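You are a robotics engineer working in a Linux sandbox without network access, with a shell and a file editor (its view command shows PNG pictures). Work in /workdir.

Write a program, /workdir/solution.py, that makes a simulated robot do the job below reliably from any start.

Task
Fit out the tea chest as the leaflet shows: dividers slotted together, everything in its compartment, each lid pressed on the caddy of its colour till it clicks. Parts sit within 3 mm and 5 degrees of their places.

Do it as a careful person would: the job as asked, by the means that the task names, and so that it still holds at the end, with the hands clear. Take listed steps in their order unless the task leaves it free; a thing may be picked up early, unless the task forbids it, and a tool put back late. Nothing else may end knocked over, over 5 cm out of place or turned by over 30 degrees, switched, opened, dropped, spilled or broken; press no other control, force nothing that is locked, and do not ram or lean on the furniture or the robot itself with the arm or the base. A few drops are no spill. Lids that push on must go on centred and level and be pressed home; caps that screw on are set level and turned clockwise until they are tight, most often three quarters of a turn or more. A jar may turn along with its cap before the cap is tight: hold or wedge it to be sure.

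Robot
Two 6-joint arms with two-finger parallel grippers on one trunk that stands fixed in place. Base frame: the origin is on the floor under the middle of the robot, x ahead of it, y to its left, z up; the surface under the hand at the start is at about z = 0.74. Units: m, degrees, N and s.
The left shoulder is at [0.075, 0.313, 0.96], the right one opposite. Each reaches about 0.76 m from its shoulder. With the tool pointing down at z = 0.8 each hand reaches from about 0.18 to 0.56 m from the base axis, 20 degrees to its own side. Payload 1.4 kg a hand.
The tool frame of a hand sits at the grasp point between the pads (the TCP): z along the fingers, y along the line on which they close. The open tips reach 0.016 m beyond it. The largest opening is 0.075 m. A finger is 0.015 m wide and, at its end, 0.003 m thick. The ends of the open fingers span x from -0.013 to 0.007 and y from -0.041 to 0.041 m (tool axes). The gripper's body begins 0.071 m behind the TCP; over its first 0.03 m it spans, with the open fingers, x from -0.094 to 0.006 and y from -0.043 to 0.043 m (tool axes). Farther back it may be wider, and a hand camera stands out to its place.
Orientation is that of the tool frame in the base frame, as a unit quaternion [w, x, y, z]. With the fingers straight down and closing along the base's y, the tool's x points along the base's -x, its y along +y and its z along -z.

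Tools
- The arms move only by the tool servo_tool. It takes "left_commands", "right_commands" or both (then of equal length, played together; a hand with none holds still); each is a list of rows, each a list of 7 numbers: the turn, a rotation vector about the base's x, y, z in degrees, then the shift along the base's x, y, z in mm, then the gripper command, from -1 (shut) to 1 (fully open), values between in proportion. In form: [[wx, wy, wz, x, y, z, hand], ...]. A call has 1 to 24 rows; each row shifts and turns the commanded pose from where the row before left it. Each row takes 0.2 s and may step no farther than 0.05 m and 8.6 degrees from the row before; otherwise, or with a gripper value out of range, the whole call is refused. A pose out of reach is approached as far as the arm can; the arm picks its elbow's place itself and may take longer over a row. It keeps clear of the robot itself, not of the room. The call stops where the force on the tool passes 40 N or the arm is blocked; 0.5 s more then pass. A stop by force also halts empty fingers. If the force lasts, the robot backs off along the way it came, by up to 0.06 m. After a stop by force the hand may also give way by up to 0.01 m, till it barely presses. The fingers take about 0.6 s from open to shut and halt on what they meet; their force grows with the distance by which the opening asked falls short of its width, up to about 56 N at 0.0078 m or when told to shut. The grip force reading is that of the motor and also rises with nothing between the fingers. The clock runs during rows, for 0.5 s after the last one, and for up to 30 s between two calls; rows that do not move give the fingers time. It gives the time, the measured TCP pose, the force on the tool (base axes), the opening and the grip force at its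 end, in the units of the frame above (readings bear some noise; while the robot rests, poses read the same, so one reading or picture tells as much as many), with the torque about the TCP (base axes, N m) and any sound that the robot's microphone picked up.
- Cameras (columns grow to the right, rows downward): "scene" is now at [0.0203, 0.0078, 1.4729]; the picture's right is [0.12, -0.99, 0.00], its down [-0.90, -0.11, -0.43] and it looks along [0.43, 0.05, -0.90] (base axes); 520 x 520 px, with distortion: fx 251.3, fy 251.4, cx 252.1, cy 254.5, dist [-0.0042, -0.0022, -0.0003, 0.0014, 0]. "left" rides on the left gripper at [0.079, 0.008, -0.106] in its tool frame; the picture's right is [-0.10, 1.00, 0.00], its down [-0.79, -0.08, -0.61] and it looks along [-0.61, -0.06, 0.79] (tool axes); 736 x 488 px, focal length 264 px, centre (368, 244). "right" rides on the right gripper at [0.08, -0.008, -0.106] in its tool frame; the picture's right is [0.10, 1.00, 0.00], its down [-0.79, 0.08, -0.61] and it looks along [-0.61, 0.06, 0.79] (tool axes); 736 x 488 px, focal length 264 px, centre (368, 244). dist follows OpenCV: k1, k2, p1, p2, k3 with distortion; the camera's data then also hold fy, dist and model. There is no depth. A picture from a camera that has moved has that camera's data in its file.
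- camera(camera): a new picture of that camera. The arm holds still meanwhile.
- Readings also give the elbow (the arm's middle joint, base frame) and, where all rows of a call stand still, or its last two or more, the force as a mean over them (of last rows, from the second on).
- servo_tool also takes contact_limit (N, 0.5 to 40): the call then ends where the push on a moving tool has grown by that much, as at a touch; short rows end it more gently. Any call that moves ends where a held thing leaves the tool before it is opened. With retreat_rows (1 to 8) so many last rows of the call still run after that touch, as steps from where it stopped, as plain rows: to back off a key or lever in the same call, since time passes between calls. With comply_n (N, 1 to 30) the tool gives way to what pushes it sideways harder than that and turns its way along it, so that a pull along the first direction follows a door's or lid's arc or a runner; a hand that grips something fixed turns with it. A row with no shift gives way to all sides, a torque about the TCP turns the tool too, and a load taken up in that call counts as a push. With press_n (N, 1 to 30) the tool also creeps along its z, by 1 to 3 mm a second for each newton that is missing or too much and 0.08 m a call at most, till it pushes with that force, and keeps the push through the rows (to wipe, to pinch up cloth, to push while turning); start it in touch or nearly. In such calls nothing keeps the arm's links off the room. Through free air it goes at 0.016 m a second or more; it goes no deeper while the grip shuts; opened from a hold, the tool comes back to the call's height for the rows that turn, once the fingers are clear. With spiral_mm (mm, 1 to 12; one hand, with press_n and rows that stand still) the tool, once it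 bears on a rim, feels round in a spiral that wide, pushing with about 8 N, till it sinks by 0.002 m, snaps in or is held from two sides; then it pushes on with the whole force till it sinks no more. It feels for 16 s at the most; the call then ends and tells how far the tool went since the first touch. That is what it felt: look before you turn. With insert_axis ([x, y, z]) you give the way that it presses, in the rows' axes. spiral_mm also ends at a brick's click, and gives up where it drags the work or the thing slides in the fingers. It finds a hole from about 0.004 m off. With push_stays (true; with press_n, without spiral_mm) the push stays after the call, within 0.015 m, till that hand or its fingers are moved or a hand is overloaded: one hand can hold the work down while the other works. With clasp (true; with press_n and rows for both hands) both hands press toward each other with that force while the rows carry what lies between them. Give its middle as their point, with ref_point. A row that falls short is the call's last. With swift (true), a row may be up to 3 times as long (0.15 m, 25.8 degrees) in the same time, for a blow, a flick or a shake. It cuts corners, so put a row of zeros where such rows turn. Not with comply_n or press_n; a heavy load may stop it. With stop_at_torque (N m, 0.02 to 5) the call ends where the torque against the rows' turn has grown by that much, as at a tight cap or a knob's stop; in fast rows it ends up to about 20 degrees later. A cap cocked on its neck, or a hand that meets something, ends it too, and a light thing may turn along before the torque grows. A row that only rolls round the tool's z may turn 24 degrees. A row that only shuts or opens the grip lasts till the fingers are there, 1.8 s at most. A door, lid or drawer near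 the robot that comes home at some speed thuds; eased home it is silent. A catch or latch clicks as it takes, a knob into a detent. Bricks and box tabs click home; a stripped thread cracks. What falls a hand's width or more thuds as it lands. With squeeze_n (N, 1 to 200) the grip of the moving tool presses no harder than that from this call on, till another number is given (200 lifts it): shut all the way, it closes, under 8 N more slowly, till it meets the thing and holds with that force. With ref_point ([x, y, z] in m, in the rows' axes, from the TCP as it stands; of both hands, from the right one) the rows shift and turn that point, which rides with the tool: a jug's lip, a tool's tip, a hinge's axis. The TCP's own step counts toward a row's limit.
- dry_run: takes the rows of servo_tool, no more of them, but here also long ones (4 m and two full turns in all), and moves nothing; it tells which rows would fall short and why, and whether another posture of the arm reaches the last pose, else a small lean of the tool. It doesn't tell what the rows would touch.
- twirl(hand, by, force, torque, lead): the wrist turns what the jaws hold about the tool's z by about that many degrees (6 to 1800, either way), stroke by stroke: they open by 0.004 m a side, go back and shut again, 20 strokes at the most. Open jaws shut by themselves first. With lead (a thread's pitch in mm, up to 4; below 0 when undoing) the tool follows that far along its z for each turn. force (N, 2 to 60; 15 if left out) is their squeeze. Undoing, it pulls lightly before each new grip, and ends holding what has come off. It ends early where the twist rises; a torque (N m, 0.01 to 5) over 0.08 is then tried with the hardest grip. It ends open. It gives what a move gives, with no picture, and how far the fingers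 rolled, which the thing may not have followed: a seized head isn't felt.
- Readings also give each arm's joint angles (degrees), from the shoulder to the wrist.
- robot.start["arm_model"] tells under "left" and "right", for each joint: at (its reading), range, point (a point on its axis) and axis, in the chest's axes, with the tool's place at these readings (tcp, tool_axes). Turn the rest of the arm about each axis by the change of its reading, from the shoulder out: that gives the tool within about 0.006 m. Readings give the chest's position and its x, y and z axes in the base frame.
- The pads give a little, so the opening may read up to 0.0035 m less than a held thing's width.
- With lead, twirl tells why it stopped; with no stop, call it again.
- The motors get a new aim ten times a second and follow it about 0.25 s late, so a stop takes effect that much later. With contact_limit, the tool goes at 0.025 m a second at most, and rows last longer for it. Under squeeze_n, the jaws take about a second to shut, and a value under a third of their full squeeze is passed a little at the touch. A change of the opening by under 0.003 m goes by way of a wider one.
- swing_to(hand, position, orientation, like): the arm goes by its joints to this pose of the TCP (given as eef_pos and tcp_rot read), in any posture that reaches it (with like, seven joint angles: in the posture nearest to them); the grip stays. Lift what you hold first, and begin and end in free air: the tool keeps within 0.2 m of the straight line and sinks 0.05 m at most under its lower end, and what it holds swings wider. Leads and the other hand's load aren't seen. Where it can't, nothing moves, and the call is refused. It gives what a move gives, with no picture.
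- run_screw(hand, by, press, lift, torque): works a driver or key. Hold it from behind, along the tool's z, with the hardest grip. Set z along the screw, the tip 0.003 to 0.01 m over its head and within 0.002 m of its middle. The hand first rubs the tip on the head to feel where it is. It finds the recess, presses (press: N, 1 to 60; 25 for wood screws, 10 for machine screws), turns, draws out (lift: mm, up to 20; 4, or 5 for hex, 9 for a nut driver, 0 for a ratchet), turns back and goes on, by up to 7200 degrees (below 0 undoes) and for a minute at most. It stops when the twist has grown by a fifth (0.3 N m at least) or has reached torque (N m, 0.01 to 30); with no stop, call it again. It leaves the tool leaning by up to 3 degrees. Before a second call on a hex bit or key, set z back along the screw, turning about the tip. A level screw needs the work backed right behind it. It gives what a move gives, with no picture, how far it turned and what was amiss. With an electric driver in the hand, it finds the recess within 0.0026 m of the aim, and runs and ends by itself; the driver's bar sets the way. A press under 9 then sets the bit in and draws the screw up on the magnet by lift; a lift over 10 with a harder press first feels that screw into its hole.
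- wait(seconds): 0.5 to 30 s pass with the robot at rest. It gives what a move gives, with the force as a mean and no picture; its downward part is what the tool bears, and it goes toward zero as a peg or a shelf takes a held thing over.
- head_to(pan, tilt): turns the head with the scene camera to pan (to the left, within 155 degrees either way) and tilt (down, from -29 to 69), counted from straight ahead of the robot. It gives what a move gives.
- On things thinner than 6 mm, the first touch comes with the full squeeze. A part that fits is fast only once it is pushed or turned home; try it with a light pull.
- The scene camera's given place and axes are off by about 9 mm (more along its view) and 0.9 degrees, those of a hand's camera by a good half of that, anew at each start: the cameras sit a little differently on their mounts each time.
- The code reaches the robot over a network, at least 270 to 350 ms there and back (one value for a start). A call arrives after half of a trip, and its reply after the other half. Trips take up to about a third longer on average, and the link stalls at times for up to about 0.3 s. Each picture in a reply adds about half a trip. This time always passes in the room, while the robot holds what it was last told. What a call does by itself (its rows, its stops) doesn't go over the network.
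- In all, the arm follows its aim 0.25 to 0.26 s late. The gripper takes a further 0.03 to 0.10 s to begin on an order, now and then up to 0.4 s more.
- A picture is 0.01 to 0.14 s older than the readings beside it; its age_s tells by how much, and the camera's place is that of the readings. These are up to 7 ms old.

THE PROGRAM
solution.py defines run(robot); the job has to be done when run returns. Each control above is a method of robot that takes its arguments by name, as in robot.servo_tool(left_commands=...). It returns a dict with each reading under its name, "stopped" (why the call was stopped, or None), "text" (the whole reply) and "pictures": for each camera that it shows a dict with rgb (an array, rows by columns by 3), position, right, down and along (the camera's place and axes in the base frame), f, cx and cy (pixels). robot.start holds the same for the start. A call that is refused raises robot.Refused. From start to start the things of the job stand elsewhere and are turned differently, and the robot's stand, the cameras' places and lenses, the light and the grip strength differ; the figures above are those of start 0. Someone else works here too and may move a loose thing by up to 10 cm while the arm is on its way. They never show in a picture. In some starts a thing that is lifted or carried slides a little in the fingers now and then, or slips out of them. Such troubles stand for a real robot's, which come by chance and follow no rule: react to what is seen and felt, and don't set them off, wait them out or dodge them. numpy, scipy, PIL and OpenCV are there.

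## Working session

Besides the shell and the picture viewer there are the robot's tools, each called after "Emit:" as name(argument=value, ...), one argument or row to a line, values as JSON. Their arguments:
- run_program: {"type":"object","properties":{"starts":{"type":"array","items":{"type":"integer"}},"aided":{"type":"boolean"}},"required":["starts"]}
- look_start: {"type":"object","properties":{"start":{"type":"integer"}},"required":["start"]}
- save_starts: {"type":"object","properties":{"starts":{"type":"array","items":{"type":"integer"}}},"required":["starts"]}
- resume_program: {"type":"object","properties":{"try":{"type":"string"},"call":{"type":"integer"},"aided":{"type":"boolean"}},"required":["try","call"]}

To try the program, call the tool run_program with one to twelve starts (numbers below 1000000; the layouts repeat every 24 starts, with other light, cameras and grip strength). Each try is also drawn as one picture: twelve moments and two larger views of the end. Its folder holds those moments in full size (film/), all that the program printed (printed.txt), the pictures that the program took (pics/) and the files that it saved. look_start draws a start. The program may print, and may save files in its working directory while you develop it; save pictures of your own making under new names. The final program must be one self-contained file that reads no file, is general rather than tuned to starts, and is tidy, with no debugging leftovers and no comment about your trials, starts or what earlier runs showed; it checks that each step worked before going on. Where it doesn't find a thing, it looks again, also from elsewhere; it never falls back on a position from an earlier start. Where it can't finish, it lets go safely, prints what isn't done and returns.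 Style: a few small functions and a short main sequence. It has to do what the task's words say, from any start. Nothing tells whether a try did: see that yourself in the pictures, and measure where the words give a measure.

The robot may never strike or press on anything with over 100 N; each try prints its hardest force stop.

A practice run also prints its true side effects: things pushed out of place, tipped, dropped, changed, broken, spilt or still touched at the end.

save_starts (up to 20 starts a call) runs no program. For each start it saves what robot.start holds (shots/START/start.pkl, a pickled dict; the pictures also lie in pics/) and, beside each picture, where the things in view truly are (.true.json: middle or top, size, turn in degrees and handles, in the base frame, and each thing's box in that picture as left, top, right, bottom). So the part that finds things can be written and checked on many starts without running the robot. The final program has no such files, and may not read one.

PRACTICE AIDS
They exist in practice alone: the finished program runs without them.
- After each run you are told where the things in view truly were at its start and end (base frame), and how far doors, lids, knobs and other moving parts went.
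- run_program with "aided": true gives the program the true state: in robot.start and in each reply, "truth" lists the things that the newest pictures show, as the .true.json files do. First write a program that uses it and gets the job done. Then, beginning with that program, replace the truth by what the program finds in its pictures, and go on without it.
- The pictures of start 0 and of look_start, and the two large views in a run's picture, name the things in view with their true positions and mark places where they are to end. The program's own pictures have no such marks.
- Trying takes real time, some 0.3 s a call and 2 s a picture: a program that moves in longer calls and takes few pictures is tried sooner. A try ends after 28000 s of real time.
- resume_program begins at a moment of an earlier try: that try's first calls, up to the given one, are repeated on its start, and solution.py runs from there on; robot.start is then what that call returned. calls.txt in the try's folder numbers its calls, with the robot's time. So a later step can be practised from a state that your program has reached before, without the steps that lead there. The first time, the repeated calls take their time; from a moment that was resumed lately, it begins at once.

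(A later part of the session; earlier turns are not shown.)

Emit:
run_program(
  starts=[119,111,94,78,98,104,115,124,105,110],
)

```text
start 119: the program ran to its end; ended at 1305 s after 758 calls; force stops 0; side effects: none; picture: runs/023_start119/film.png
truly, at the start (base frame, m): long divider middle [0.488, 0.146, 0.767], turned 0.0 degrees; short divider middle [0.408, 0.188, 0.767], turned 0.0 degrees; short divider middle [0.408, 0.238, 0.767], turned 0.0 degrees; short divider middle [0.408, 0.288, 0.767], turned 0.0 degrees; short divider middle [0.408, 0.338, 0.767], turned 0.0 degrees; green tea caddy middle [0.395, -0.522, 0.775], turned 129.0 degrees; yellow tea caddy middle [0.496, -0.487, 0.778], turned 46.0 degrees; red tea caddy middle [0.6, -0.467, 0.778], turned -90.0 degrees; blue tea caddy middle [0.316, -0.487, 0.775], turned 98.0 degrees; purple tea caddy middle [0.586, -0.574, 0.77], turned 152.0 degrees; honey jar middle [0.634, 0.35, 0.777], turned 45.0 degrees; creamer jar middle [0.495, 0.452, 0.769], turned -52.0 degrees; pink sugar carton middle [0.626, 0.239, 0.777], turned -52.0 degrees; creamer jar middle [0.517, 0.355, 0.777], turned 99.0 degrees; green caddy lid middle [0.759, -0.405, 0.748], turned -5.0 degrees; yellow caddy lid middle [0.364, -0.136, 0.748], turned -45.0 degrees
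truly, at the end (base frame, m): long divider middle [0.512, -0.069, 0.767], turned -90.0 degrees; short divider middle [0.513, -0.153, 0.767], turned 0.0 degrees; short divider middle [0.512, 0.015, 0.767], turned 0.0 degrees; short divider middle [0.513, -0.041, 0.767], turned 0.0 degrees; short divider middle [0.513, -0.097, 0.767], turned 0.0 degrees; green tea caddy middle [0.539, 0.043, 0.778], turned -119.0 degrees; yellow tea caddy middle [0.539, -0.013, 0.778], turned 103.0 degrees; red tea caddy middle [0.539, -0.068, 0.778], turned -29.0 degrees; blue tea caddy middle [0.541, -0.124, 0.778], turned -108.0 degrees; purple tea caddy middle [0.541, -0.179, 0.778], turned -137.0 degrees; honey jar middle [0.485, -0.179, 0.777], turned -24.0 degrees; creamer jar middle [0.485, -0.012, 0.777], turned -110.0 degrees; pink sugar carton middle [0.485, -0.069, 0.777], turned -90.0 degrees; creamer jar middle [0.484, -0.125, 0.777], turned 38.0 degrees; honey jar middle [0.483, 0.043, 0.777], turned 44.0 degrees; green caddy lid middle [0.765, -0.405, 0.748], turned 0.0 degrees
Setback: no green lid is within reach.
Setback: no green lid is within reach.
Setback: no green lid is within reach.
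Setback: no green lid is within reach.
Setback: no green lid is within reach.
Setback: no green lid is within reach.
Setback: no green lid is within reach.
Setback: no green lid is within reach.
Setback: no green lid is within reach.
Setback: no green lid is within reach.
Setback: no green lid is within reach.
Setback: no green lid is within reach.
Not done: the green lid at y = 112 mm.

start 111: the program ran to its end; ended at 1543 s after 920 calls; force stops 0; side effects: none; picture: runs/023_start111/film.png
truly, at the start (base frame, m): long divider middle [0.488, 0.096, 0.767], turned 0.0 degrees; short divider middle [0.408, 0.138, 0.767], turned 0.0 degrees; short divider middle [0.408, 0.188, 0.767], turned 0.0 degrees; short divider middle [0.408, 0.238, 0.767], turned 0.0 degrees; short divider middle [0.408, 0.288, 0.767], turned 0.0 degrees; green tea caddy middle [0.6, -0.432, 0.778], turned -90.0 degrees; yellow tea caddy middle [0.521, -0.61, 0.77], turned 87.0 degrees; red tea caddy middle [0.611, -0.552, 0.778], turned 124.0 degrees; blue tea caddy middle [0.525, -0.513, 0.778], turned 121.0 degrees; purple tea caddy middle [0.775, -0.535, 0.77], turned -116.0 degrees; honey jar middle [0.718, 0.272, 0.769], turned -174.0 degrees; creamer jar middle [0.629, 0.383, 0.761], turned 178.0 degrees; pink sugar carton middle [0.455, 0.379, 0.769], turned 88.0 degrees; creamer jar middle [0.384, 0.414, 0.769], turned 176.0 degrees; honey jar middle [0.309, 0.308, 0.772], turned -2.0 degrees; green caddy lid middle [0.4, -0.573, 0.753], turned -167.0 degrees
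truly, at the end (base frame, m): long divider middle [0.512, -0.117, 0.767], turned 90.0 degrees; short divider middle [0.513, -0.201, 0.767], turned 0.0 degrees; short divider middle [0.513, -0.146, 0.767], turned 0.0 degrees; short divider middle [0.512, -0.033, 0.767], turned 0.0 degrees; short divider middle [0.513, -0.089, 0.767], turned 0.0 degrees; green tea caddy middle [0.541, -0.006, 0.778], turned -34.0 degrees; yellow tea caddy middle [0.541, -0.06, 0.778], turned 168.0 degrees; red tea caddy middle [0.54, -0.118, 0.778], turned -157.0 degrees; blue tea caddy middle [0.54, -0.172, 0.778], turned -154.0 degrees; purple tea caddy middle [0.541, -0.229, 0.778], turned -1.0 degrees; honey jar middle [0.484, -0.005, 0.777], turned 119.0 degrees; creamer jar middle [0.484, -0.062, 0.777], turned -64.0 degrees; pink sugar carton middle [0.486, -0.118, 0.777], turned 90.0 degrees; creamer jar middle [0.484, -0.173, 0.777], turned 58.0 degrees; honey jar middle [0.485, -0.229, 0.777], turned -113.0 degrees; green caddy lid middle [0.541, -0.006, 0.806], turned -24.0 degrees

start 94: the program ran to its end; ended at 1278 s after 762 calls; force stops 0; side effects: none; picture: runs/023_start94/film.png
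truly, at the start (base frame, m): long divider middle [0.488, 0.346, 0.767], turned 0.0 degrees; short divider middle [0.408, 0.388, 0.767], turned 0.0 degrees; short divider middle [0.408, 0.438, 0.767], turned 0.0 degrees; short divider middle [0.408, 0.488, 0.767], turned 0.0 degrees; short divider middle [0.408, 0.538, 0.767], turned 0.0 degrees; green tea caddy middle [0.705, -0.251, 0.77], turned -30.0 degrees; yellow tea caddy middle [0.467, -0.245, 0.778], turned 157.0 degrees; red tea caddy middle [0.531, -0.377, 0.77], turned 126.0 degrees; blue tea caddy middle [0.597, -0.097, 0.778], turned -90.0 degrees; purple tea caddy middle [0.609, -0.37, 0.77], turned -82.0 degrees; honey jar middle [0.48, 0.632, 0.769], turned -109.0 degrees; creamer jar middle [0.712, 0.561, 0.769], turned 133.0 degrees; pink sugar carton middle [0.661, 0.419, 0.774], turned 43.0 degrees; creamer jar middle [0.37, 0.178, 0.769], turned -118.0 degrees; honey jar middle [0.371, 0.635, 0.769], turned -77.0 degrees; green caddy lid middle [0.381, -0.24, 0.756], turned -25.0 degrees
truly, at the end (base frame, m): long divider middle [0.513, 0.133, 0.767], turned -90.0 degrees; short divider middle [0.513, 0.049, 0.767], turned 0.0 degrees; short divider middle [0.513, 0.104, 0.767], turned 0.0 degrees; short divider middle [0.513, 0.161, 0.767], turned 0.0 degrees; short divider middle [0.513, 0.216, 0.767], turned 0.0 degrees; green tea caddy middle [0.54, 0.244, 0.778], turned 23.0 degrees; yellow tea caddy middle [0.54, 0.188, 0.778], turned -175.0 degrees; red tea caddy middle [0.54, 0.135, 0.778], turned 171.0 degrees; blue tea caddy middle [0.541, 0.078, 0.778], turned -65.0 degrees; purple tea caddy middle [0.542, 0.02, 0.778], turned -42.0 degrees; honey jar middle [0.484, 0.245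, 0.777], turned 172.0 degrees; creamer jar middle [0.485, 0.19, 0.777], turned 41.0 degrees; pink sugar carton middle [0.486, 0.133, 0.777], turned 0.0 degrees; creamer jar middle [0.485, 0.077, 0.777], turned -130.0 degrees; honey jar middle [0.485, 0.02, 0.777], turned -136.0 degrees; green caddy lid middle [0.54, 0.244, 0.806], turned -40.0 degrees
Setback: the white jar has slipped out.

start 78: the program ran to its end; ended at 1315 s after 789 calls; force stops 0; side effects: none; picture: runs/023_start78/film.png
truly, at the start (base frame, m): long divider middle [0.538, 0.096, 0.767], turned 0.0 degrees; short divider middle [0.458, 0.138, 0.767], turned 0.0 degrees; short divider middle [0.458, 0.188, 0.767], turned 0.0 degrees; short divider middle [0.458, 0.238, 0.767], turned 0.0 degrees; short divider middle [0.458, 0.288, 0.767], turned 0.0 degrees; green tea caddy middle [0.716, -0.484, 0.774], turned 179.0 degrees; red tea caddy middle [0.592, -0.543, 0.778], turned 87.0 degrees; blue tea caddy middle [0.339, -0.231, 0.77], turned -133.0 degrees; purple tea caddy middle [0.578, -0.389, 0.778], turned -90.0 degrees; honey jar middle [0.465, 0.367, 0.769], turned 119.0 degrees; creamer jar middle [0.714, 0.287, 0.773], turned -143.0 degrees; pink sugar carton middle [0.56, 0.339, 0.774], turned -173.0 degrees; creamer jar middle [0.767, 0.177, 0.769], turned 64.0 degrees; honey jar middle [0.721, 0.392, 0.769], turned 0.0 degrees; green caddy lid middle [0.498, -0.517, 0.756], turned 180.0 degrees; yellow caddy lid middle [0.439, -0.135, 0.748], turned -139.0 degrees
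truly, at the end (base frame, m): long divider middle [0.571, -0.114, 0.767], turned 90.0 degrees; short divider middle [0.571, -0.198, 0.767], turned 0.0 degrees; short divider middle [0.571, -0.142, 0.767], turned 0.0 degrees; short divider middle [0.571, -0.03, 0.767], turned 0.0 degrees; short divider middle [0.571, -0.086, 0.767], turned 0.0 degrees; green tea caddy middle [0.6, -0.002, 0.778], turned -127.0 degrees; yellow tea caddy middle [0.6, -0.058, 0.778], turned 7.0 degrees; red tea caddy middle [0.598, -0.114, 0.778], turned 152.0 degrees; blue tea caddy middle [0.598, -0.173, 0.778], turned -108.0 degrees; purple tea caddy middle [0.598, -0.224, 0.778], turned -38.0 degrees; honey jar middle [0.543, -0.226, 0.777], turned 67.0 degrees; creamer jar middle [0.543, -0.17, 0.777], turned 179.0 degrees; pink sugar carton middle [0.543, -0.113, 0.777], turned 90.0 degrees; creamer jar middle [0.542, -0.06, 0.777], turned 48.0 degrees; honey jar middle [0.543, -0.001, 0.777], turned -16.0 degrees; green caddy lid middle [0.6, -0.002, 0.806], turned -127.0 degrees

start 98: the program ran to its end; ended at 1134 s after 655 calls; force stops 0; side effects: none; picture: runs/023_start98/film.png
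truly, at the start (base frame, m): long divider middle [0.488, 0.096, 0.767], turned 0.0 degrees; short divider middle [0.408, 0.138, 0.767], turned 0.0 degrees; short divider middle [0.408, 0.188, 0.767], turned 0.0 degrees; short divider middle [0.408, 0.238, 0.767], turned 0.0 degrees; short divider middle [0.408, 0.288, 0.767], turned 0.0 degrees; green tea caddy middle [0.813, -0.375, 0.77], turned 15.0 degrees; yellow tea caddy middle [0.34, -0.569, 0.776], turned 164.0 degrees; red tea caddy middle [0.596, -0.628, 0.77], turned 170.0 degrees; blue tea caddy middle [0.6, -0.347, 0.778], turned -90.0 degrees; purple tea caddy middle [0.675, -0.549, 0.77], turned -159.0 degrees; honey jar middle [0.507, 0.347, 0.769], turned -115.0 degrees; creamer jar middle [0.613, 0.313, 0.777], turned -157.0 degrees; pink sugar carton middle [0.531, 0.198, 0.777], turned 65.0 degrees; creamer jar middle [0.415, 0.415, 0.769], turned 89.0 degrees; honey jar middle [0.707, 0.327, 0.769], turned -56.0 degrees; green caddy lid middle [0.315, -0.37, 0.753], turned 169.0 degrees
truly, at the end (base frame, m): long divider middle [0.516, -0.116, 0.767], turned 90.0 degrees; short divider middle [0.516, -0.2, 0.767], turned 0.0 degrees; short divider middle [0.516, -0.144, 0.767], turned 0.0 degrees; short divider middle [0.515, -0.032, 0.767], turned 0.0 degrees; short divider middle [0.516, -0.088, 0.767], turned 0.0 degrees; green tea caddy middle [0.544, -0.003, 0.778], turned 123.0 degrees; yellow tea caddy middle [0.545, -0.061, 0.778], turned -80.0 degrees; red tea caddy middle [0.542, -0.117, 0.778], turned -126.0 degrees; blue tea caddy middle [0.543, -0.173, 0.778], turned -47.0 degrees; purple tea caddy middle [0.545, -0.228, 0.778], turned -95.0 degrees; honey jar middle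 [0.487, -0.228, 0.777], turned 159.0 degrees; creamer jar middle [0.489, -0.171, 0.777], turned 159.0 degrees; pink sugar carton middle [0.488, -0.116, 0.777], turned 0.0 degrees; creamer jar middle [0.487, -0.059, 0.777], turned -45.0 degrees; honey jar middle [0.487, -0.004, 0.777], turned -104.0 degrees; green caddy lid middle [0.544, -0.003, 0.806], turned -100.0 degrees

start 104: the program ran to its end; ended at 1249 s after 756 calls; force stops 0; side effects: none; picture: runs/023_start104/film.png
truly, at the start (base frame, m): long divider middle [0.488, 0.096, 0.767], turned 0.0 degrees; short divider middle [0.408, 0.138, 0.767], turned 0.0 degrees; short divider middle [0.408, 0.188, 0.767], turned 0.0 degrees; short divider middle [0.408, 0.238, 0.767], turned 0.0 degrees; short divider middle [0.408, 0.288, 0.767], turned 0.0 degrees; green tea caddy middle [0.505, -0.491, 0.778], turned 92.0 degrees; yellow tea caddy middle [0.804, -0.436, 0.77], turned 28.0 degrees; red tea caddy middle [0.468, -0.602, 0.77], turned -23.0 degrees; blue tea caddy middle [0.679, -0.513, 0.77], turned 98.0 degrees; purple tea caddy middle [0.606, -0.538, 0.778], turned 24.0 degrees; honey jar middle [0.662, -0.143, 0.769], turned -97.0 degrees; creamer jar middle [0.606, 0.364, 0.769], turned 170.0 degrees; pink sugar carton middle [0.684, 0.373, 0.769], turned 150.0 degrees; creamer jar middle [0.485, 0.364, 0.769], turned -86.0 degrees; honey jar middle [0.302, 0.179, 0.769], turned -179.0 degrees; green caddy lid middle [0.59, -0.65, 0.748], turned -169.0 degrees
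truly, at the end (base frame, m): long divider middle [0.515, -0.117, 0.767], turned 90.0 degrees; short divider middle [0.515, -0.201, 0.767], turned -1.0 degrees; short divider middle [0.515, -0.145, 0.767], turned -1.0 degrees; short divider middle [0.516, -0.033, 0.767], turned -1.0 degrees; short divider middle [0.515, -0.089, 0.767], turned -1.0 degrees; green tea caddy middle [0.542, -0.005, 0.778], turned 156.0 degrees; yellow tea caddy middle [0.543, -0.063, 0.778], turned 140.0 degrees; red tea caddy middle [0.544, -0.117, 0.778], turned 66.0 degrees; blue tea caddy middle [0.543, -0.174, 0.778], turned 144.0 degrees; purple tea caddy middle [0.543, -0.228, 0.778], turned 98.0 degrees; honey jar middle [0.488, -0.006, 0.777], turned -68.0 degrees; creamer jar middle [0.487, -0.06, 0.777], turned 117.0 degrees; pink sugar carton middle [0.486, -0.117, 0.777], turned -1.0 degrees; creamer jar middle [0.485, -0.173, 0.777], turned -153.0 degrees; honey jar middle [0.487, -0.229, 0.777], turned 49.0 degrees; green caddy lid middle [0.542, -0.005, 0.806], turned -155.0 degrees
Setback: the green lid is not where it was.
Setback: the amber jar has slipped out.

start 115: the program ran to its end; ended at 1290 s after 707 calls; force stops 0; side effects: none; picture: runs/023_start115/film.png
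truly, at the start (base frame, m): long divider middle [0.538, 0.096, 0.767], turned 0.0 degrees; short divider middle [0.458, 0.138, 0.767], turned 0.0 degrees; short divider middle [0.458, 0.188, 0.767], turned 0.0 degrees; short divider middle [0.458, 0.238, 0.767], turned 0.0 degrees; short divider middle [0.458, 0.288, 0.767], turned 0.0 degrees; green tea caddy middle [0.414, -0.577, 0.774], turned 22.0 degrees; yellow tea caddy middle [0.706, -0.607, 0.77], turned -57.0 degrees; red tea caddy middle [0.797, -0.386, 0.77], turned 7.0 degrees; blue tea caddy middle [0.52, -0.641, 0.77], turned -16.0 degrees; purple tea caddy middle [0.368, -0.46, 0.775], turned 79.0 degrees; honey jar middle [0.671, 0.285, 0.777], turned 96.0 degrees; creamer jar middle [0.732, 0.183, 0.769], turned -160.0 degrees; pink sugar carton middle [0.568, 0.201, 0.777], turned -20.0 degrees; creamer jar middle [0.54, 0.398, 0.769], turned 168.0 degrees; honey jar middle [0.728, 0.391, 0.769], turned 114.0 degrees; green caddy lid middle [0.511, -0.54, 0.756], turned 22.0 degrees
truly, at the end (base frame, m): long divider middle [0.541, -0.13, 0.767], turned 99.0 degrees; short divider middle [0.554, -0.213, 0.767], turned 9.0 degrees; short divider middle [0.545, -0.157, 0.767], turned 9.0 degrees; short divider middle [0.529, -0.047, 0.767], turned 9.0 degrees; short divider middle [0.536, -0.103, 0.767], turned 9.0 degrees; green tea caddy middle [0.552, -0.013, 0.778], turned 119.0 degrees; yellow tea caddy middle [0.563, -0.07, 0.778], turned 67.0 degrees; red tea caddy middle [0.568, -0.127, 0.778], turned 53.0 degrees; blue tea caddy middle [0.578, -0.181, 0.778], turned 79.0 degrees; purple tea caddy middle [0.585, -0.237, 0.778], turned -124.0 degrees; honey jar middle [0.53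, -0.245, 0.777], turned 47.0 degrees; creamer jar middle [0.505, -0.078, 0.777], turned 81.0 degrees; pink sugar carton middle [0.512, -0.135, 0.777], turned -80.0 degrees; creamer jar middle [0.521, -0.189, 0.777], turned 135.0 degrees; honey jar middle [0.496, -0.025, 0.777], turned 81.0 degrees; green caddy lid middle [0.552, -0.013, 0.806], turned 94.0 degrees
Setback: something holds the right hand up.

start 124: the program ran to its end; ended at 1171 s after 660 calls; force stops 0; side effects: none; picture: runs/023_start124/film.png
truly, at the start (base frame, m): long divider middle [0.488, 0.146, 0.767], turned 0.0 degrees; short divider middle [0.408, 0.188, 0.767], turned 0.0 degrees; short divider middle [0.408, 0.238, 0.767], turned 0.0 degrees; short divider middle [0.408, 0.288, 0.767], turned 0.0 degrees; short divider middle [0.408, 0.338, 0.767], turned 0.0 degrees; green tea caddy middle [0.691, -0.224, 0.77], turned 119.0 degrees; yellow tea caddy middle [0.454, -0.443, 0.778], turned -63.0 degrees; red tea caddy middle [0.577, -0.522, 0.775], turned -5.0 degrees; blue tea caddy middle [0.6, -0.297, 0.778], turned -90.0 degrees; purple tea caddy middle [0.314, -0.291, 0.774], turned -30.0 degrees; honey jar middle [0.639, 0.252, 0.777], turned 25.0 degrees; creamer jar middle [0.614, 0.352, 0.777], turned -128.0 degrees; pink sugar carton middle [0.531, 0.3, 0.777], turned 116.0 degrees; creamer jar middle [0.462, 0.433, 0.769], turned -130.0 degrees; honey jar middle [0.685, 0.473, 0.769], turned -117.0 degrees; green caddy lid middle [0.778, -0.393, 0.748], turned -116.0 degrees
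truly, at the end (base frame, m): long divider middle [0.513, -0.067, 0.767], turned -90.0 degrees; short divider middle [0.513, -0.151, 0.767], turned 0.0 degrees; short divider middle [0.513, -0.039, 0.767], turned 0.0 degrees; short divider middle [0.513, -0.095, 0.767], turned 0.0 degrees; short divider middle [0.514, 0.017, 0.767], turned 0.0 degrees; green tea caddy middle [0.539, 0.044, 0.778], turned 153.0 degrees; yellow tea caddy middle [0.542, -0.011, 0.778], turned -4.0 degrees; red tea caddy middle [0.541, -0.066, 0.778], turned 66.0 degrees; blue tea caddy middle [0.541, -0.123, 0.778], turned -52.0 degrees; purple tea caddy middle [0.541, -0.179, 0.778], turned 101.0 degrees; honey jar middle [0.486, -0.179, 0.777], turned -26.0 degrees; creamer jar middle [0.485, -0.011, 0.777], turned 177.0 degrees; pink sugar carton middle [0.484, -0.066, 0.777], turned 90.0 degrees; creamer jar middle [0.486, -0.123, 0.777], turned 154.0 degrees; honey jar middle [0.485, 0.045, 0.777], turned 177.0 degrees; green caddy lid middle [0.778, -0.393, 0.748], turned -116.0 degrees
Setback: the green caddy is not where it was.
Setback: no green lid is within reach.
Setback: no green lid is within reach.
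Setback: no green lid is within reach.
Setback: no green lid is within reach.
Setback: no green lid is within reach.
Setback: no green lid is within reach.
Setback: no green lid is within reach.
Setback: no green lid is within reach.
Setback: no green lid is within reach.
Setback: no green lid is within reach.
Setback: no green lid is within reach.
Setback: no green lid is within reach.
Not done: the green lid at y = 112 mm.

start 105: the program ran to its end; ended at 1176 s after 760 calls; force stops 0; side effects: none; picture: runs/023_start105/film.png
truly, at the start (base frame, m): long divider middle [0.488, 0.246, 0.767], turned 0.0 degrees; short divider middle [0.408, 0.288, 0.767], turned 0.0 degrees; short divider middle [0.408, 0.338, 0.767], turned 0.0 degrees; short divider middle [0.408, 0.388, 0.767], turned 0.0 degrees; short divider middle [0.408, 0.438, 0.767], turned 0.0 degrees; green tea caddy middle [0.556, -0.447, 0.77], turned -98.0 degrees; yellow tea caddy middle [0.721, -0.195, 0.77], turned -102.0 degrees; red tea caddy middle [0.678, -0.498, 0.77], turned -67.0 degrees; blue tea caddy middle [0.703, -0.272, 0.77], turned 12.0 degrees; purple tea caddy middle [0.365, -0.403, 0.778], turned -144.0 degrees; honey jar middle [0.694, 0.375, 0.769], turned -136.0 degrees; creamer jar middle [0.422, 0.541, 0.769], turned 54.0 degrees; pink sugar carton middle [0.598, 0.314, 0.777], turned -13.0 degrees; creamer jar middle [0.725, 0.465, 0.769], turned -78.0 degrees; honey jar middle [0.509, 0.44, 0.777], turned -118.0 degrees; green caddy lid middle [0.298, -0.122, 0.748], turned -112.0 degrees
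truly, at the end (base frame, m): long divider middle [0.512, 0.033, 0.767], turned -90.0 degrees; short divider middle [0.512, -0.05, 0.767], turned 0.0 degrees; short divider middle [0.512, 0.005, 0.767], turned 0.0 degrees; short divider middle [0.512, 0.061, 0.767], turned 0.0 degrees; short divider middle [0.512, 0.118, 0.767], turned 0.0 degrees; green tea caddy middle [0.54, 0.144, 0.778], turned -8.0 degrees; yellow tea caddy middle [0.54, 0.091, 0.778], turned -55.0 degrees; red tea caddy middle [0.539, 0.034, 0.778], turned 4.0 degrees; blue tea caddy middle [0.539, -0.023, 0.778], turned 57.0 degrees; purple tea caddy middle [0.539, -0.078, 0.778], turned -96.0 degrees; honey jar middle [0.483, 0.145, 0.777], turned -178.0 degrees; creamer jar middle [0.484, -0.023, 0.777], turned -2.0 degrees; pink sugar carton middle [0.484, 0.034, 0.777], turned 0.0 degrees; creamer jar middle [0.485, 0.091, 0.777], turned 175.0 degrees; honey jar middle [0.483, -0.077, 0.777], turned 179.0 degrees; green caddy lid middle [0.54, 0.144, 0.806], turned -127.0 degrees

start 110: the program ran to its end; ended at 1506 s after 904 calls; force stops 0; side effects: none; picture: runs/023_start110/film.png
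truly, at the start (base frame, m): long divider middle [0.488, 0.246, 0.767], turned 0.0 degrees; short divider middle [0.408, 0.288, 0.767], turned 0.0 degrees; short divider middle [0.408, 0.338, 0.767], turned 0.0 degrees; short divider middle [0.408, 0.388, 0.767], turned 0.0 degrees; short divider middle [0.408, 0.438, 0.767], turned 0.0 degrees; green tea caddy middle [0.6, -0.282, 0.778], turned -90.0 degrees; yellow tea caddy middle [0.406, -0.428, 0.774], turned 75.0 degrees; red tea caddy middle [0.66, -0.415, 0.774], turned -37.0 degrees; blue tea caddy middle [0.494, -0.446, 0.77], turned 104.0 degrees; purple tea caddy middle [0.528, -0.239, 0.778], turned -90.0 degrees; honey jar middle [0.51, 0.523, 0.761], turned 0.0 degrees; creamer jar middle [0.709, 0.548, 0.769], turned -29.0 degrees; pink sugar carton middle [0.725, 0.448, 0.769], turned 172.0 degrees; creamer jar middle [0.576, 0.338, 0.777], turned 48.0 degrees; honey jar middle [0.286, 0.333, 0.769], turned -154.0 degrees; green caddy lid middle [0.605, -0.506, 0.748], turned -176.0 degrees
truly, at the end (base frame, m): long divider middle [0.512, 0.033, 0.767], turned -90.0 degrees; short divider middle [0.513, -0.051, 0.767], turned 0.0 degrees; short divider middle [0.512, 0.005, 0.767], turned 0.0 degrees; short divider middle [0.512, 0.061, 0.767], turned 0.0 degrees; short divider middle [0.513, 0.117, 0.767], turned 0.0 degrees; green tea caddy middle [0.542, 0.145, 0.778], turned -27.0 degrees; yellow tea caddy middle [0.54, 0.088, 0.778], turned -176.0 degrees; red tea caddy middle [0.539, 0.032, 0.778], turned 13.0 degrees; blue tea caddy middle [0.54, -0.023, 0.778], turned 167.0 degrees; purple tea caddy middle [0.541, -0.08, 0.778], turned -56.0 degrees; honey jar middle [0.484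, 0.145, 0.777], turned -91.0 degrees; creamer jar middle [0.485, 0.087, 0.777], turned -39.0 degrees; pink sugar carton middle [0.484, 0.034, 0.777], turned 180.0 degrees; creamer jar middle [0.485, -0.022, 0.777], turned 9.0 degrees; honey jar middle [0.483, -0.079, 0.777], turned -136.0 degrees; green caddy lid middle [0.542, 0.145, 0.806], turned -147.0 degrees
Setback: something holds the left hand up.
```

```bash
cd /workdir && ls && ls runs | tail -15 && wc -l src/*.py && cat mk.sh ov.sh lg.sh
```

```text
__pycache__
cal.py
cal2.py
cal3.py
cal4.py
cal5.py
cams.pkl
crop.py
data.py
dev.py
dy.py
e1.py
e2.py
e3.py
e4.py
ed.py
ev.py
fit0.py
fit2.pkl
fr.py
fr2.py
kin.py
lagdata.py
layouts.pkl
lg.sh
lib0.py
lids.pkl
m1.py
m2.py
m3.py
m_drag.py
m_end.py
m_end_tail.py
m_rake.py
mk.sh
mk3.py
mksv.py
mock.py
mock2.py
old
ov.sh
path.py
pics
prof.py
rel.py
rel2.py
rl.py
rp.py
rq.py
runs
sh.py
sheet.py
shots
sl2.py
slips.py
solution.py
src
start0
t1.py
t2.py
t3.py
t4.py
t5.py
t6.py
t7.py
t7all.sh
t8.py
t9.py
ta.py
tb.py
tc.py
td.py
te.py
tf.py
tg.py
th.py
ti.py
tilt.py
tj.py
tk.py
tl.py
tl2.py
tm.py
tm2.py
tn.py
tn2.py
to.py
to2.py
to3.py
tp.py
tq.py
tr.py
ts.py
ts2.py
ts3.py
ts4.py
tt.py
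tu.py
tv.py
tv2.py
tw.py
tx.py
v
zdev.py
021_start95
022_start48
022_start51
022_start53
022_start76
023_start104
023_start105
023_start110
023_start111
023_start115
023_start119
023_start124
023_start78
023_start94
023_start98
  168 src/a_geometry.py
  180 src/b_shapes.py
  321 src/c_vision.py
  269 src/d_arm.py
  152 src/e_survey.py
  176 src/f_detect.py
  163 src/g_plan.py
  263 src/h_bench.py
  232 src/i_skills.py
  156 src/z_main.py
 2080 total
# usage: sh mk.sh [main file]
cat src/[a-y]_*.py ${1:-src/z_main.py} zdev.py > solution.py; python3 -m py_compile solution.py
# ov.sh run [from]: overview
grep -h -e SETBACK -e " take " -e destination -e FAILED -e DONE -e TEXT -e "search " -e gripped -e TEST -e CANNOT -e Error -e "line " runs/$1/out.txt | awk -v a=${2:-0} -v b=${3:-99999} '{n=substr($1,2)+0} (n>=a&&n<=b)||n==0' | sed -E 's/([0-9])\.[0-9]*/\1/g; s/  +/ /g; s/\[ /[/g; s/ p[0-9]+ t[0-9]+\]/]/' | cut -c1-${W:-130}
# lg.sh run from-call to-call
awk -v a=$2 -v b=$3 '{n=substr($1,2)+0} n>=a&&n<=b' runs/$1/out.txt | grep -v -e examine -e fingers -e ' survey ' -e nudge | sed -E "s/  +/ /g; s/\[ /[/g" | cut -c1-${W:-210}
```

```bash
cd /workdir && cat src/g_plan.py
```

```text
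# ---------------------------------------------------------------- planning grips

# How far beyond the TCP the middle of a thing is held, and what speaks against holding it farther out.
PINCH, SHALLOW_PINCHES = 8., {13: 5, 19: 11, 22: 16}
# For each kind: the height of the fingertips over its foot, and the places along it to grip.
GRIPS = {"long divider": (22, (0, -56, -112)), "short divider": (22, (-29,)), "carton": (42, (0,)),
         "caddy": (41, (0,)), "closed caddy": (51, (0,)), "jar": (43, (0,)), "lid": (2.5, (0,))}
PICK_GAP, RELEASE_GAP, RAKE_GAP = 18., 7., 7.
RELEASE_HEIGHT = 3.
RELAY_COST, RISKY_COST = 8., 36.
BODY_FRONT, ARM_GAP, FAR_OFF = 170., 180., 670.


def ways_to_hold(thing):
    """Tool poses in the thing's frame, and what speaks against each.

    A thing is held by its top, and by the very fingertips if it is far off.
    One that has toppled is held by its sides, or by its ends if there is no room beside it.
    """
    def by_top(tilts, pinch, height, along=0):
        attitudes = pointing(0, tilts) @ shift(z=-pinch)
        tips = apply(attitudes, finger_sections(0)[0, 0])[..., Z].min(1)
        return shift(x=along, z=height - tips) @ attitudes

    height, places = GRIPS[thing.kind]
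    tilts = np.arange(-40, 71, 5)
    # Tilted backward, the hand's camera looks straight down on the load, which hides how it leans.
    blindness = 6 * ramp(tilts, -5, -20) * ("divider" not in thing.kind)
    groups = [(by_top(tilts, PINCH, height, along), rank + blindness) for rank, along in enumerate(places)]
    if "divider" not in thing.kind:
        tilts, farthest = (np.arange(48, 57), 19) if thing.kind == "lid" else (np.arange(58, 75, 2), 22)
        groups += [(by_top(tilts, pinch, thing.size[Z] - 8), cost)
                   for pinch, cost in SHALLOW_PINCHES.items() if pinch <= farthest]
    if "divider" not in thing.kind and thing.toppled:
        groups += [(shift(z=thing.size[Z] * .58) @ pointing(0, np.arange(-175, 180, 10)) @ shift(z=-PINCH - 3), 0)]
    if thing.tall and thing.toppled:
        across = shift(z=thing.size[Z] / 2) @ turn(X, np.array([90, -90])) @ shift(z=thing.size[Y] / 2 + 2)
        groups += [(across @ pointing(0, tilt), 2) for tilt in ([0] if thing.round else [0, 20, 40])]
    return (np.concatenate([ways for ways, _ in groups]),
            np.concatenate([np.broadcast_to(costs, len(ways)) for ways, costs in groups]))


def pinched_axis(pose, tools):
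    """Along which of its axes the fingers would close on a thing at the pose."""
    return np.where(abs(tools[..., :3, Y] @ pose[:3, Z]) > .7, Z, Y)


def spun(thing, pose):
    """The poses in which the thing looks the same; of a round one, the first has a level y."""
    if not thing.round:
        return pose @ turn(Z, np.arange(0, 360, 90 if thing.size[X] == thing.size[Y] else 180))
    level = np.degrees(np.arctan2(pose[Z, Y], pose[Z, X]))
    return pose @ turn(Z, level + np.arange(0, 360, 10))


def tool_costs(bench, arm, thing, pose, tools, leeway=0):
    """How awkward each tool pose is for holding the thing at the pose.

    The cost is endless where the arm does not reach or the hand would touch something.
    """
    hands = np.array([hand_points(width + bench.gap_at(pose)) for width in thing.size])
    clearance = 5 * ramp(hands[Y, :, Z], -15, -70) - leeway
    low, high = (BODY_FRONT, bench.bounds[0, Y] - 150, min(thing.bottom(pose), TABLE + 10)), bench.bounds[1]
    costs = np.full(tools.shape[:-2], np.inf)
    joints, margins = arm.joints_for(tools)
    usable = (margins > -leeway) & (apply(tools, hands[Y, ::5])[..., Z].min(-1) > low[Z] - leeway)
    usable[usable] = arm_gap(arm.side, joints[usable], PARKED) > ARM_GAP - 5 * leeway
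    if usable.any():
        points = apply(tools[usable], hands[pinched_axis(pose, tools[usable])])
        near = [solid for solid in bench.solids(thing) if distances(place_of(pose), [solid]) < 260]
        x, y, z = np.moveaxis(points, -1, 0)
        room = np.minimum.reduce([high[X] - x, x - low[X], high[Y] - y, y - low[Y], 3 * (z - low[Z])])
        room[z < CRUISE] = np.minimum(room[z < CRUISE], distances(points[z < CRUISE], near))
        room = (room - clearance).min(-1)
        margins = np.minimum(margins[usable], arm.joints_for(shift(z=45) @ tools[usable])[1]).clip(-2)
        costs[usable] = (np.where(room > 0, 8 * np.exp(-room / 2.5), np.inf) + 8 * np.exp(-margins / 5)
                         + ((180 - lean_of(tools[usable])) / 40) ** 2 + abs(joints[usable][:, 5]) / 300
                         + 1.5 * arm.staleness(tools[usable]))
    return costs


def grip_costs(bench, arm, thing, pose, ways):
    """For each way to hold the thing at the pose: the best tool pose, and its cost."""
    tools = spun(thing, pose) @ ways[:, None]
    costs = tool_costs(bench, arm, thing, pose, tools)
    return tools[np.arange(len(ways)), costs.argmin(1)], costs.min(1)


def stops_for(bench, thing):
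    """Poses in which the thing may be put down: on the strip in front of the chest, or in its rack."""
    if "divider" in thing.kind:
        return [] if thing.taken_at is None else [thing.taken_at]
    spots = apply(bench.chest.pose, np.transpose(grid((-135, -175), (0, -65, 65, -130, 130), [20])))
    spots = spots[(distances(spots, bench.solids(thing)) > 45) & (spots[:, X] > bench.bounds[0, X] + 40)]
    places = [(spot, rest) for spot in spots for rest in rests(thing, False)]
    if thing.toppled:
        places += [(spot, rest) for spot in spots[:3] for rest in rests(thing, True)[:12]]
    return [shift(*spot[:2], TABLE + height) @ attitude @ shift(z=-thing.size[Z] / 2)
            for spot, (attitude, height) in places]


def hazard(bench, thing, pose):
    """What speaks against a stop: the table's edge, and loose things near by, above all toppled ones."""
    place = place_of(thing.middle(pose))
    crowding = [(8 if part.toppled else 1.5) * ramp(distances(place, part.solids()), 110, 45)
                for part in bench.loose_parts(thing)]
    return 2.5 * ramp(place[X] - bench.bounds[0, X], 100, 50) + max(crowding, default=0)


def rake_start(bench, arm, rake, lid):
    """Where a rake is to begin: beside the lid, and as far beyond it as the arm reaches."""
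    x, y, _ = place_of(lid.pose) - shoulder(arm.side)
    angles = np.outer((45, 55, 62, 68, 73), (-1, 1)).ravel()
    starts = (shift(*lid.pose[:2, 3], lid.bottom(lid.pose) + 7)
              @ turn(Z, np.degrees(np.arctan2(y, x)) + angles) @ shift(x=RAKE_GAP + (lid.size[X] + rake.size[X]) / 2))
    ways, penalties = ways_to_hold(rake)
    costs = [min(grip_costs(bench, arm, rake, start, ways)[1] + penalties) for start in starts]
    return starts[np.argmin(costs + .6 * abs(angles))]


class Plan:
    """How a thing best gets to its goal: at once, or by way of stops on the table."""

    def __init__(self, bench, thing, goal):
        self.bench, self.thing = bench, thing
        self.ways, self.penalties = ways_to_hold(thing)
        self.poses = [goal] + stops_for(bench, thing)
        costs = np.array([[self.putting(arm, k, self.ways)[1] + self.penalties for arm in bench.arms]
                          for k in range(len(self.poses))])
        relay_costs = RELAY_COST + np.array([hazard(bench, thing, pose) for pose in self.poses[1:]])
        self.remaining = np.array([0] + [np.inf] * (len(costs) - 1))
        for _ in range(4):
            self.onward = (costs + self.remaining[:, None, None]).min(0)
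            self.remaining[1:] = relay_costs + (costs[1:] + self.onward).min((1, 2))

    def putting(self, arm, k, ways, height=0):
        tools, costs = grip_costs(self.bench, arm, self.thing, shift(z=height) @ self.poses[k], ways)
        if k == 0:
            costs = 2 * costs + np.interp(180 - lean_of(tools), (30, 45, 55), (0, 7.5, 40), right=np.inf)
        return shift(z=-height) @ tools, costs

    def taking(self, arm):
        """What it costs to begin with this arm, the way to hold the thing, and the tool pose."""
        tools, costs = grip_costs(self.bench, arm, self.thing, self.thing.pose, self.ways)
        costs += self.penalties + self.onward[self.bench.arms.index(arm)]
        return costs.min(), self.ways[costs.argmin()], tools[costs.argmin()]

    def destination(self, arm, goal_allowed):
        """Where the arm had best put the thing as it now holds it, and whether that is the goal.

        If the hold suits no place, the hand goes back to where it took the thing.
        """
        hold, height = arm.load[1], RELEASE_HEIGHT * self.thing.tall
        tools, costs = map(np.concatenate, zip(*(self.putting(arm, k, inv(hold)[None], height)
                                                 for k in range(len(self.poses)))))
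        costs += np.minimum(self.remaining, 99)
        costs[0] += 0 if goal_allowed else np.inf
        if np.isinf(costs.min()):
            return arm.grasp @ hold, False
        arm.tried.append(tools[costs.argmin()])
        return arm.tried[-1] @ hold, costs.argmin() == 0
```

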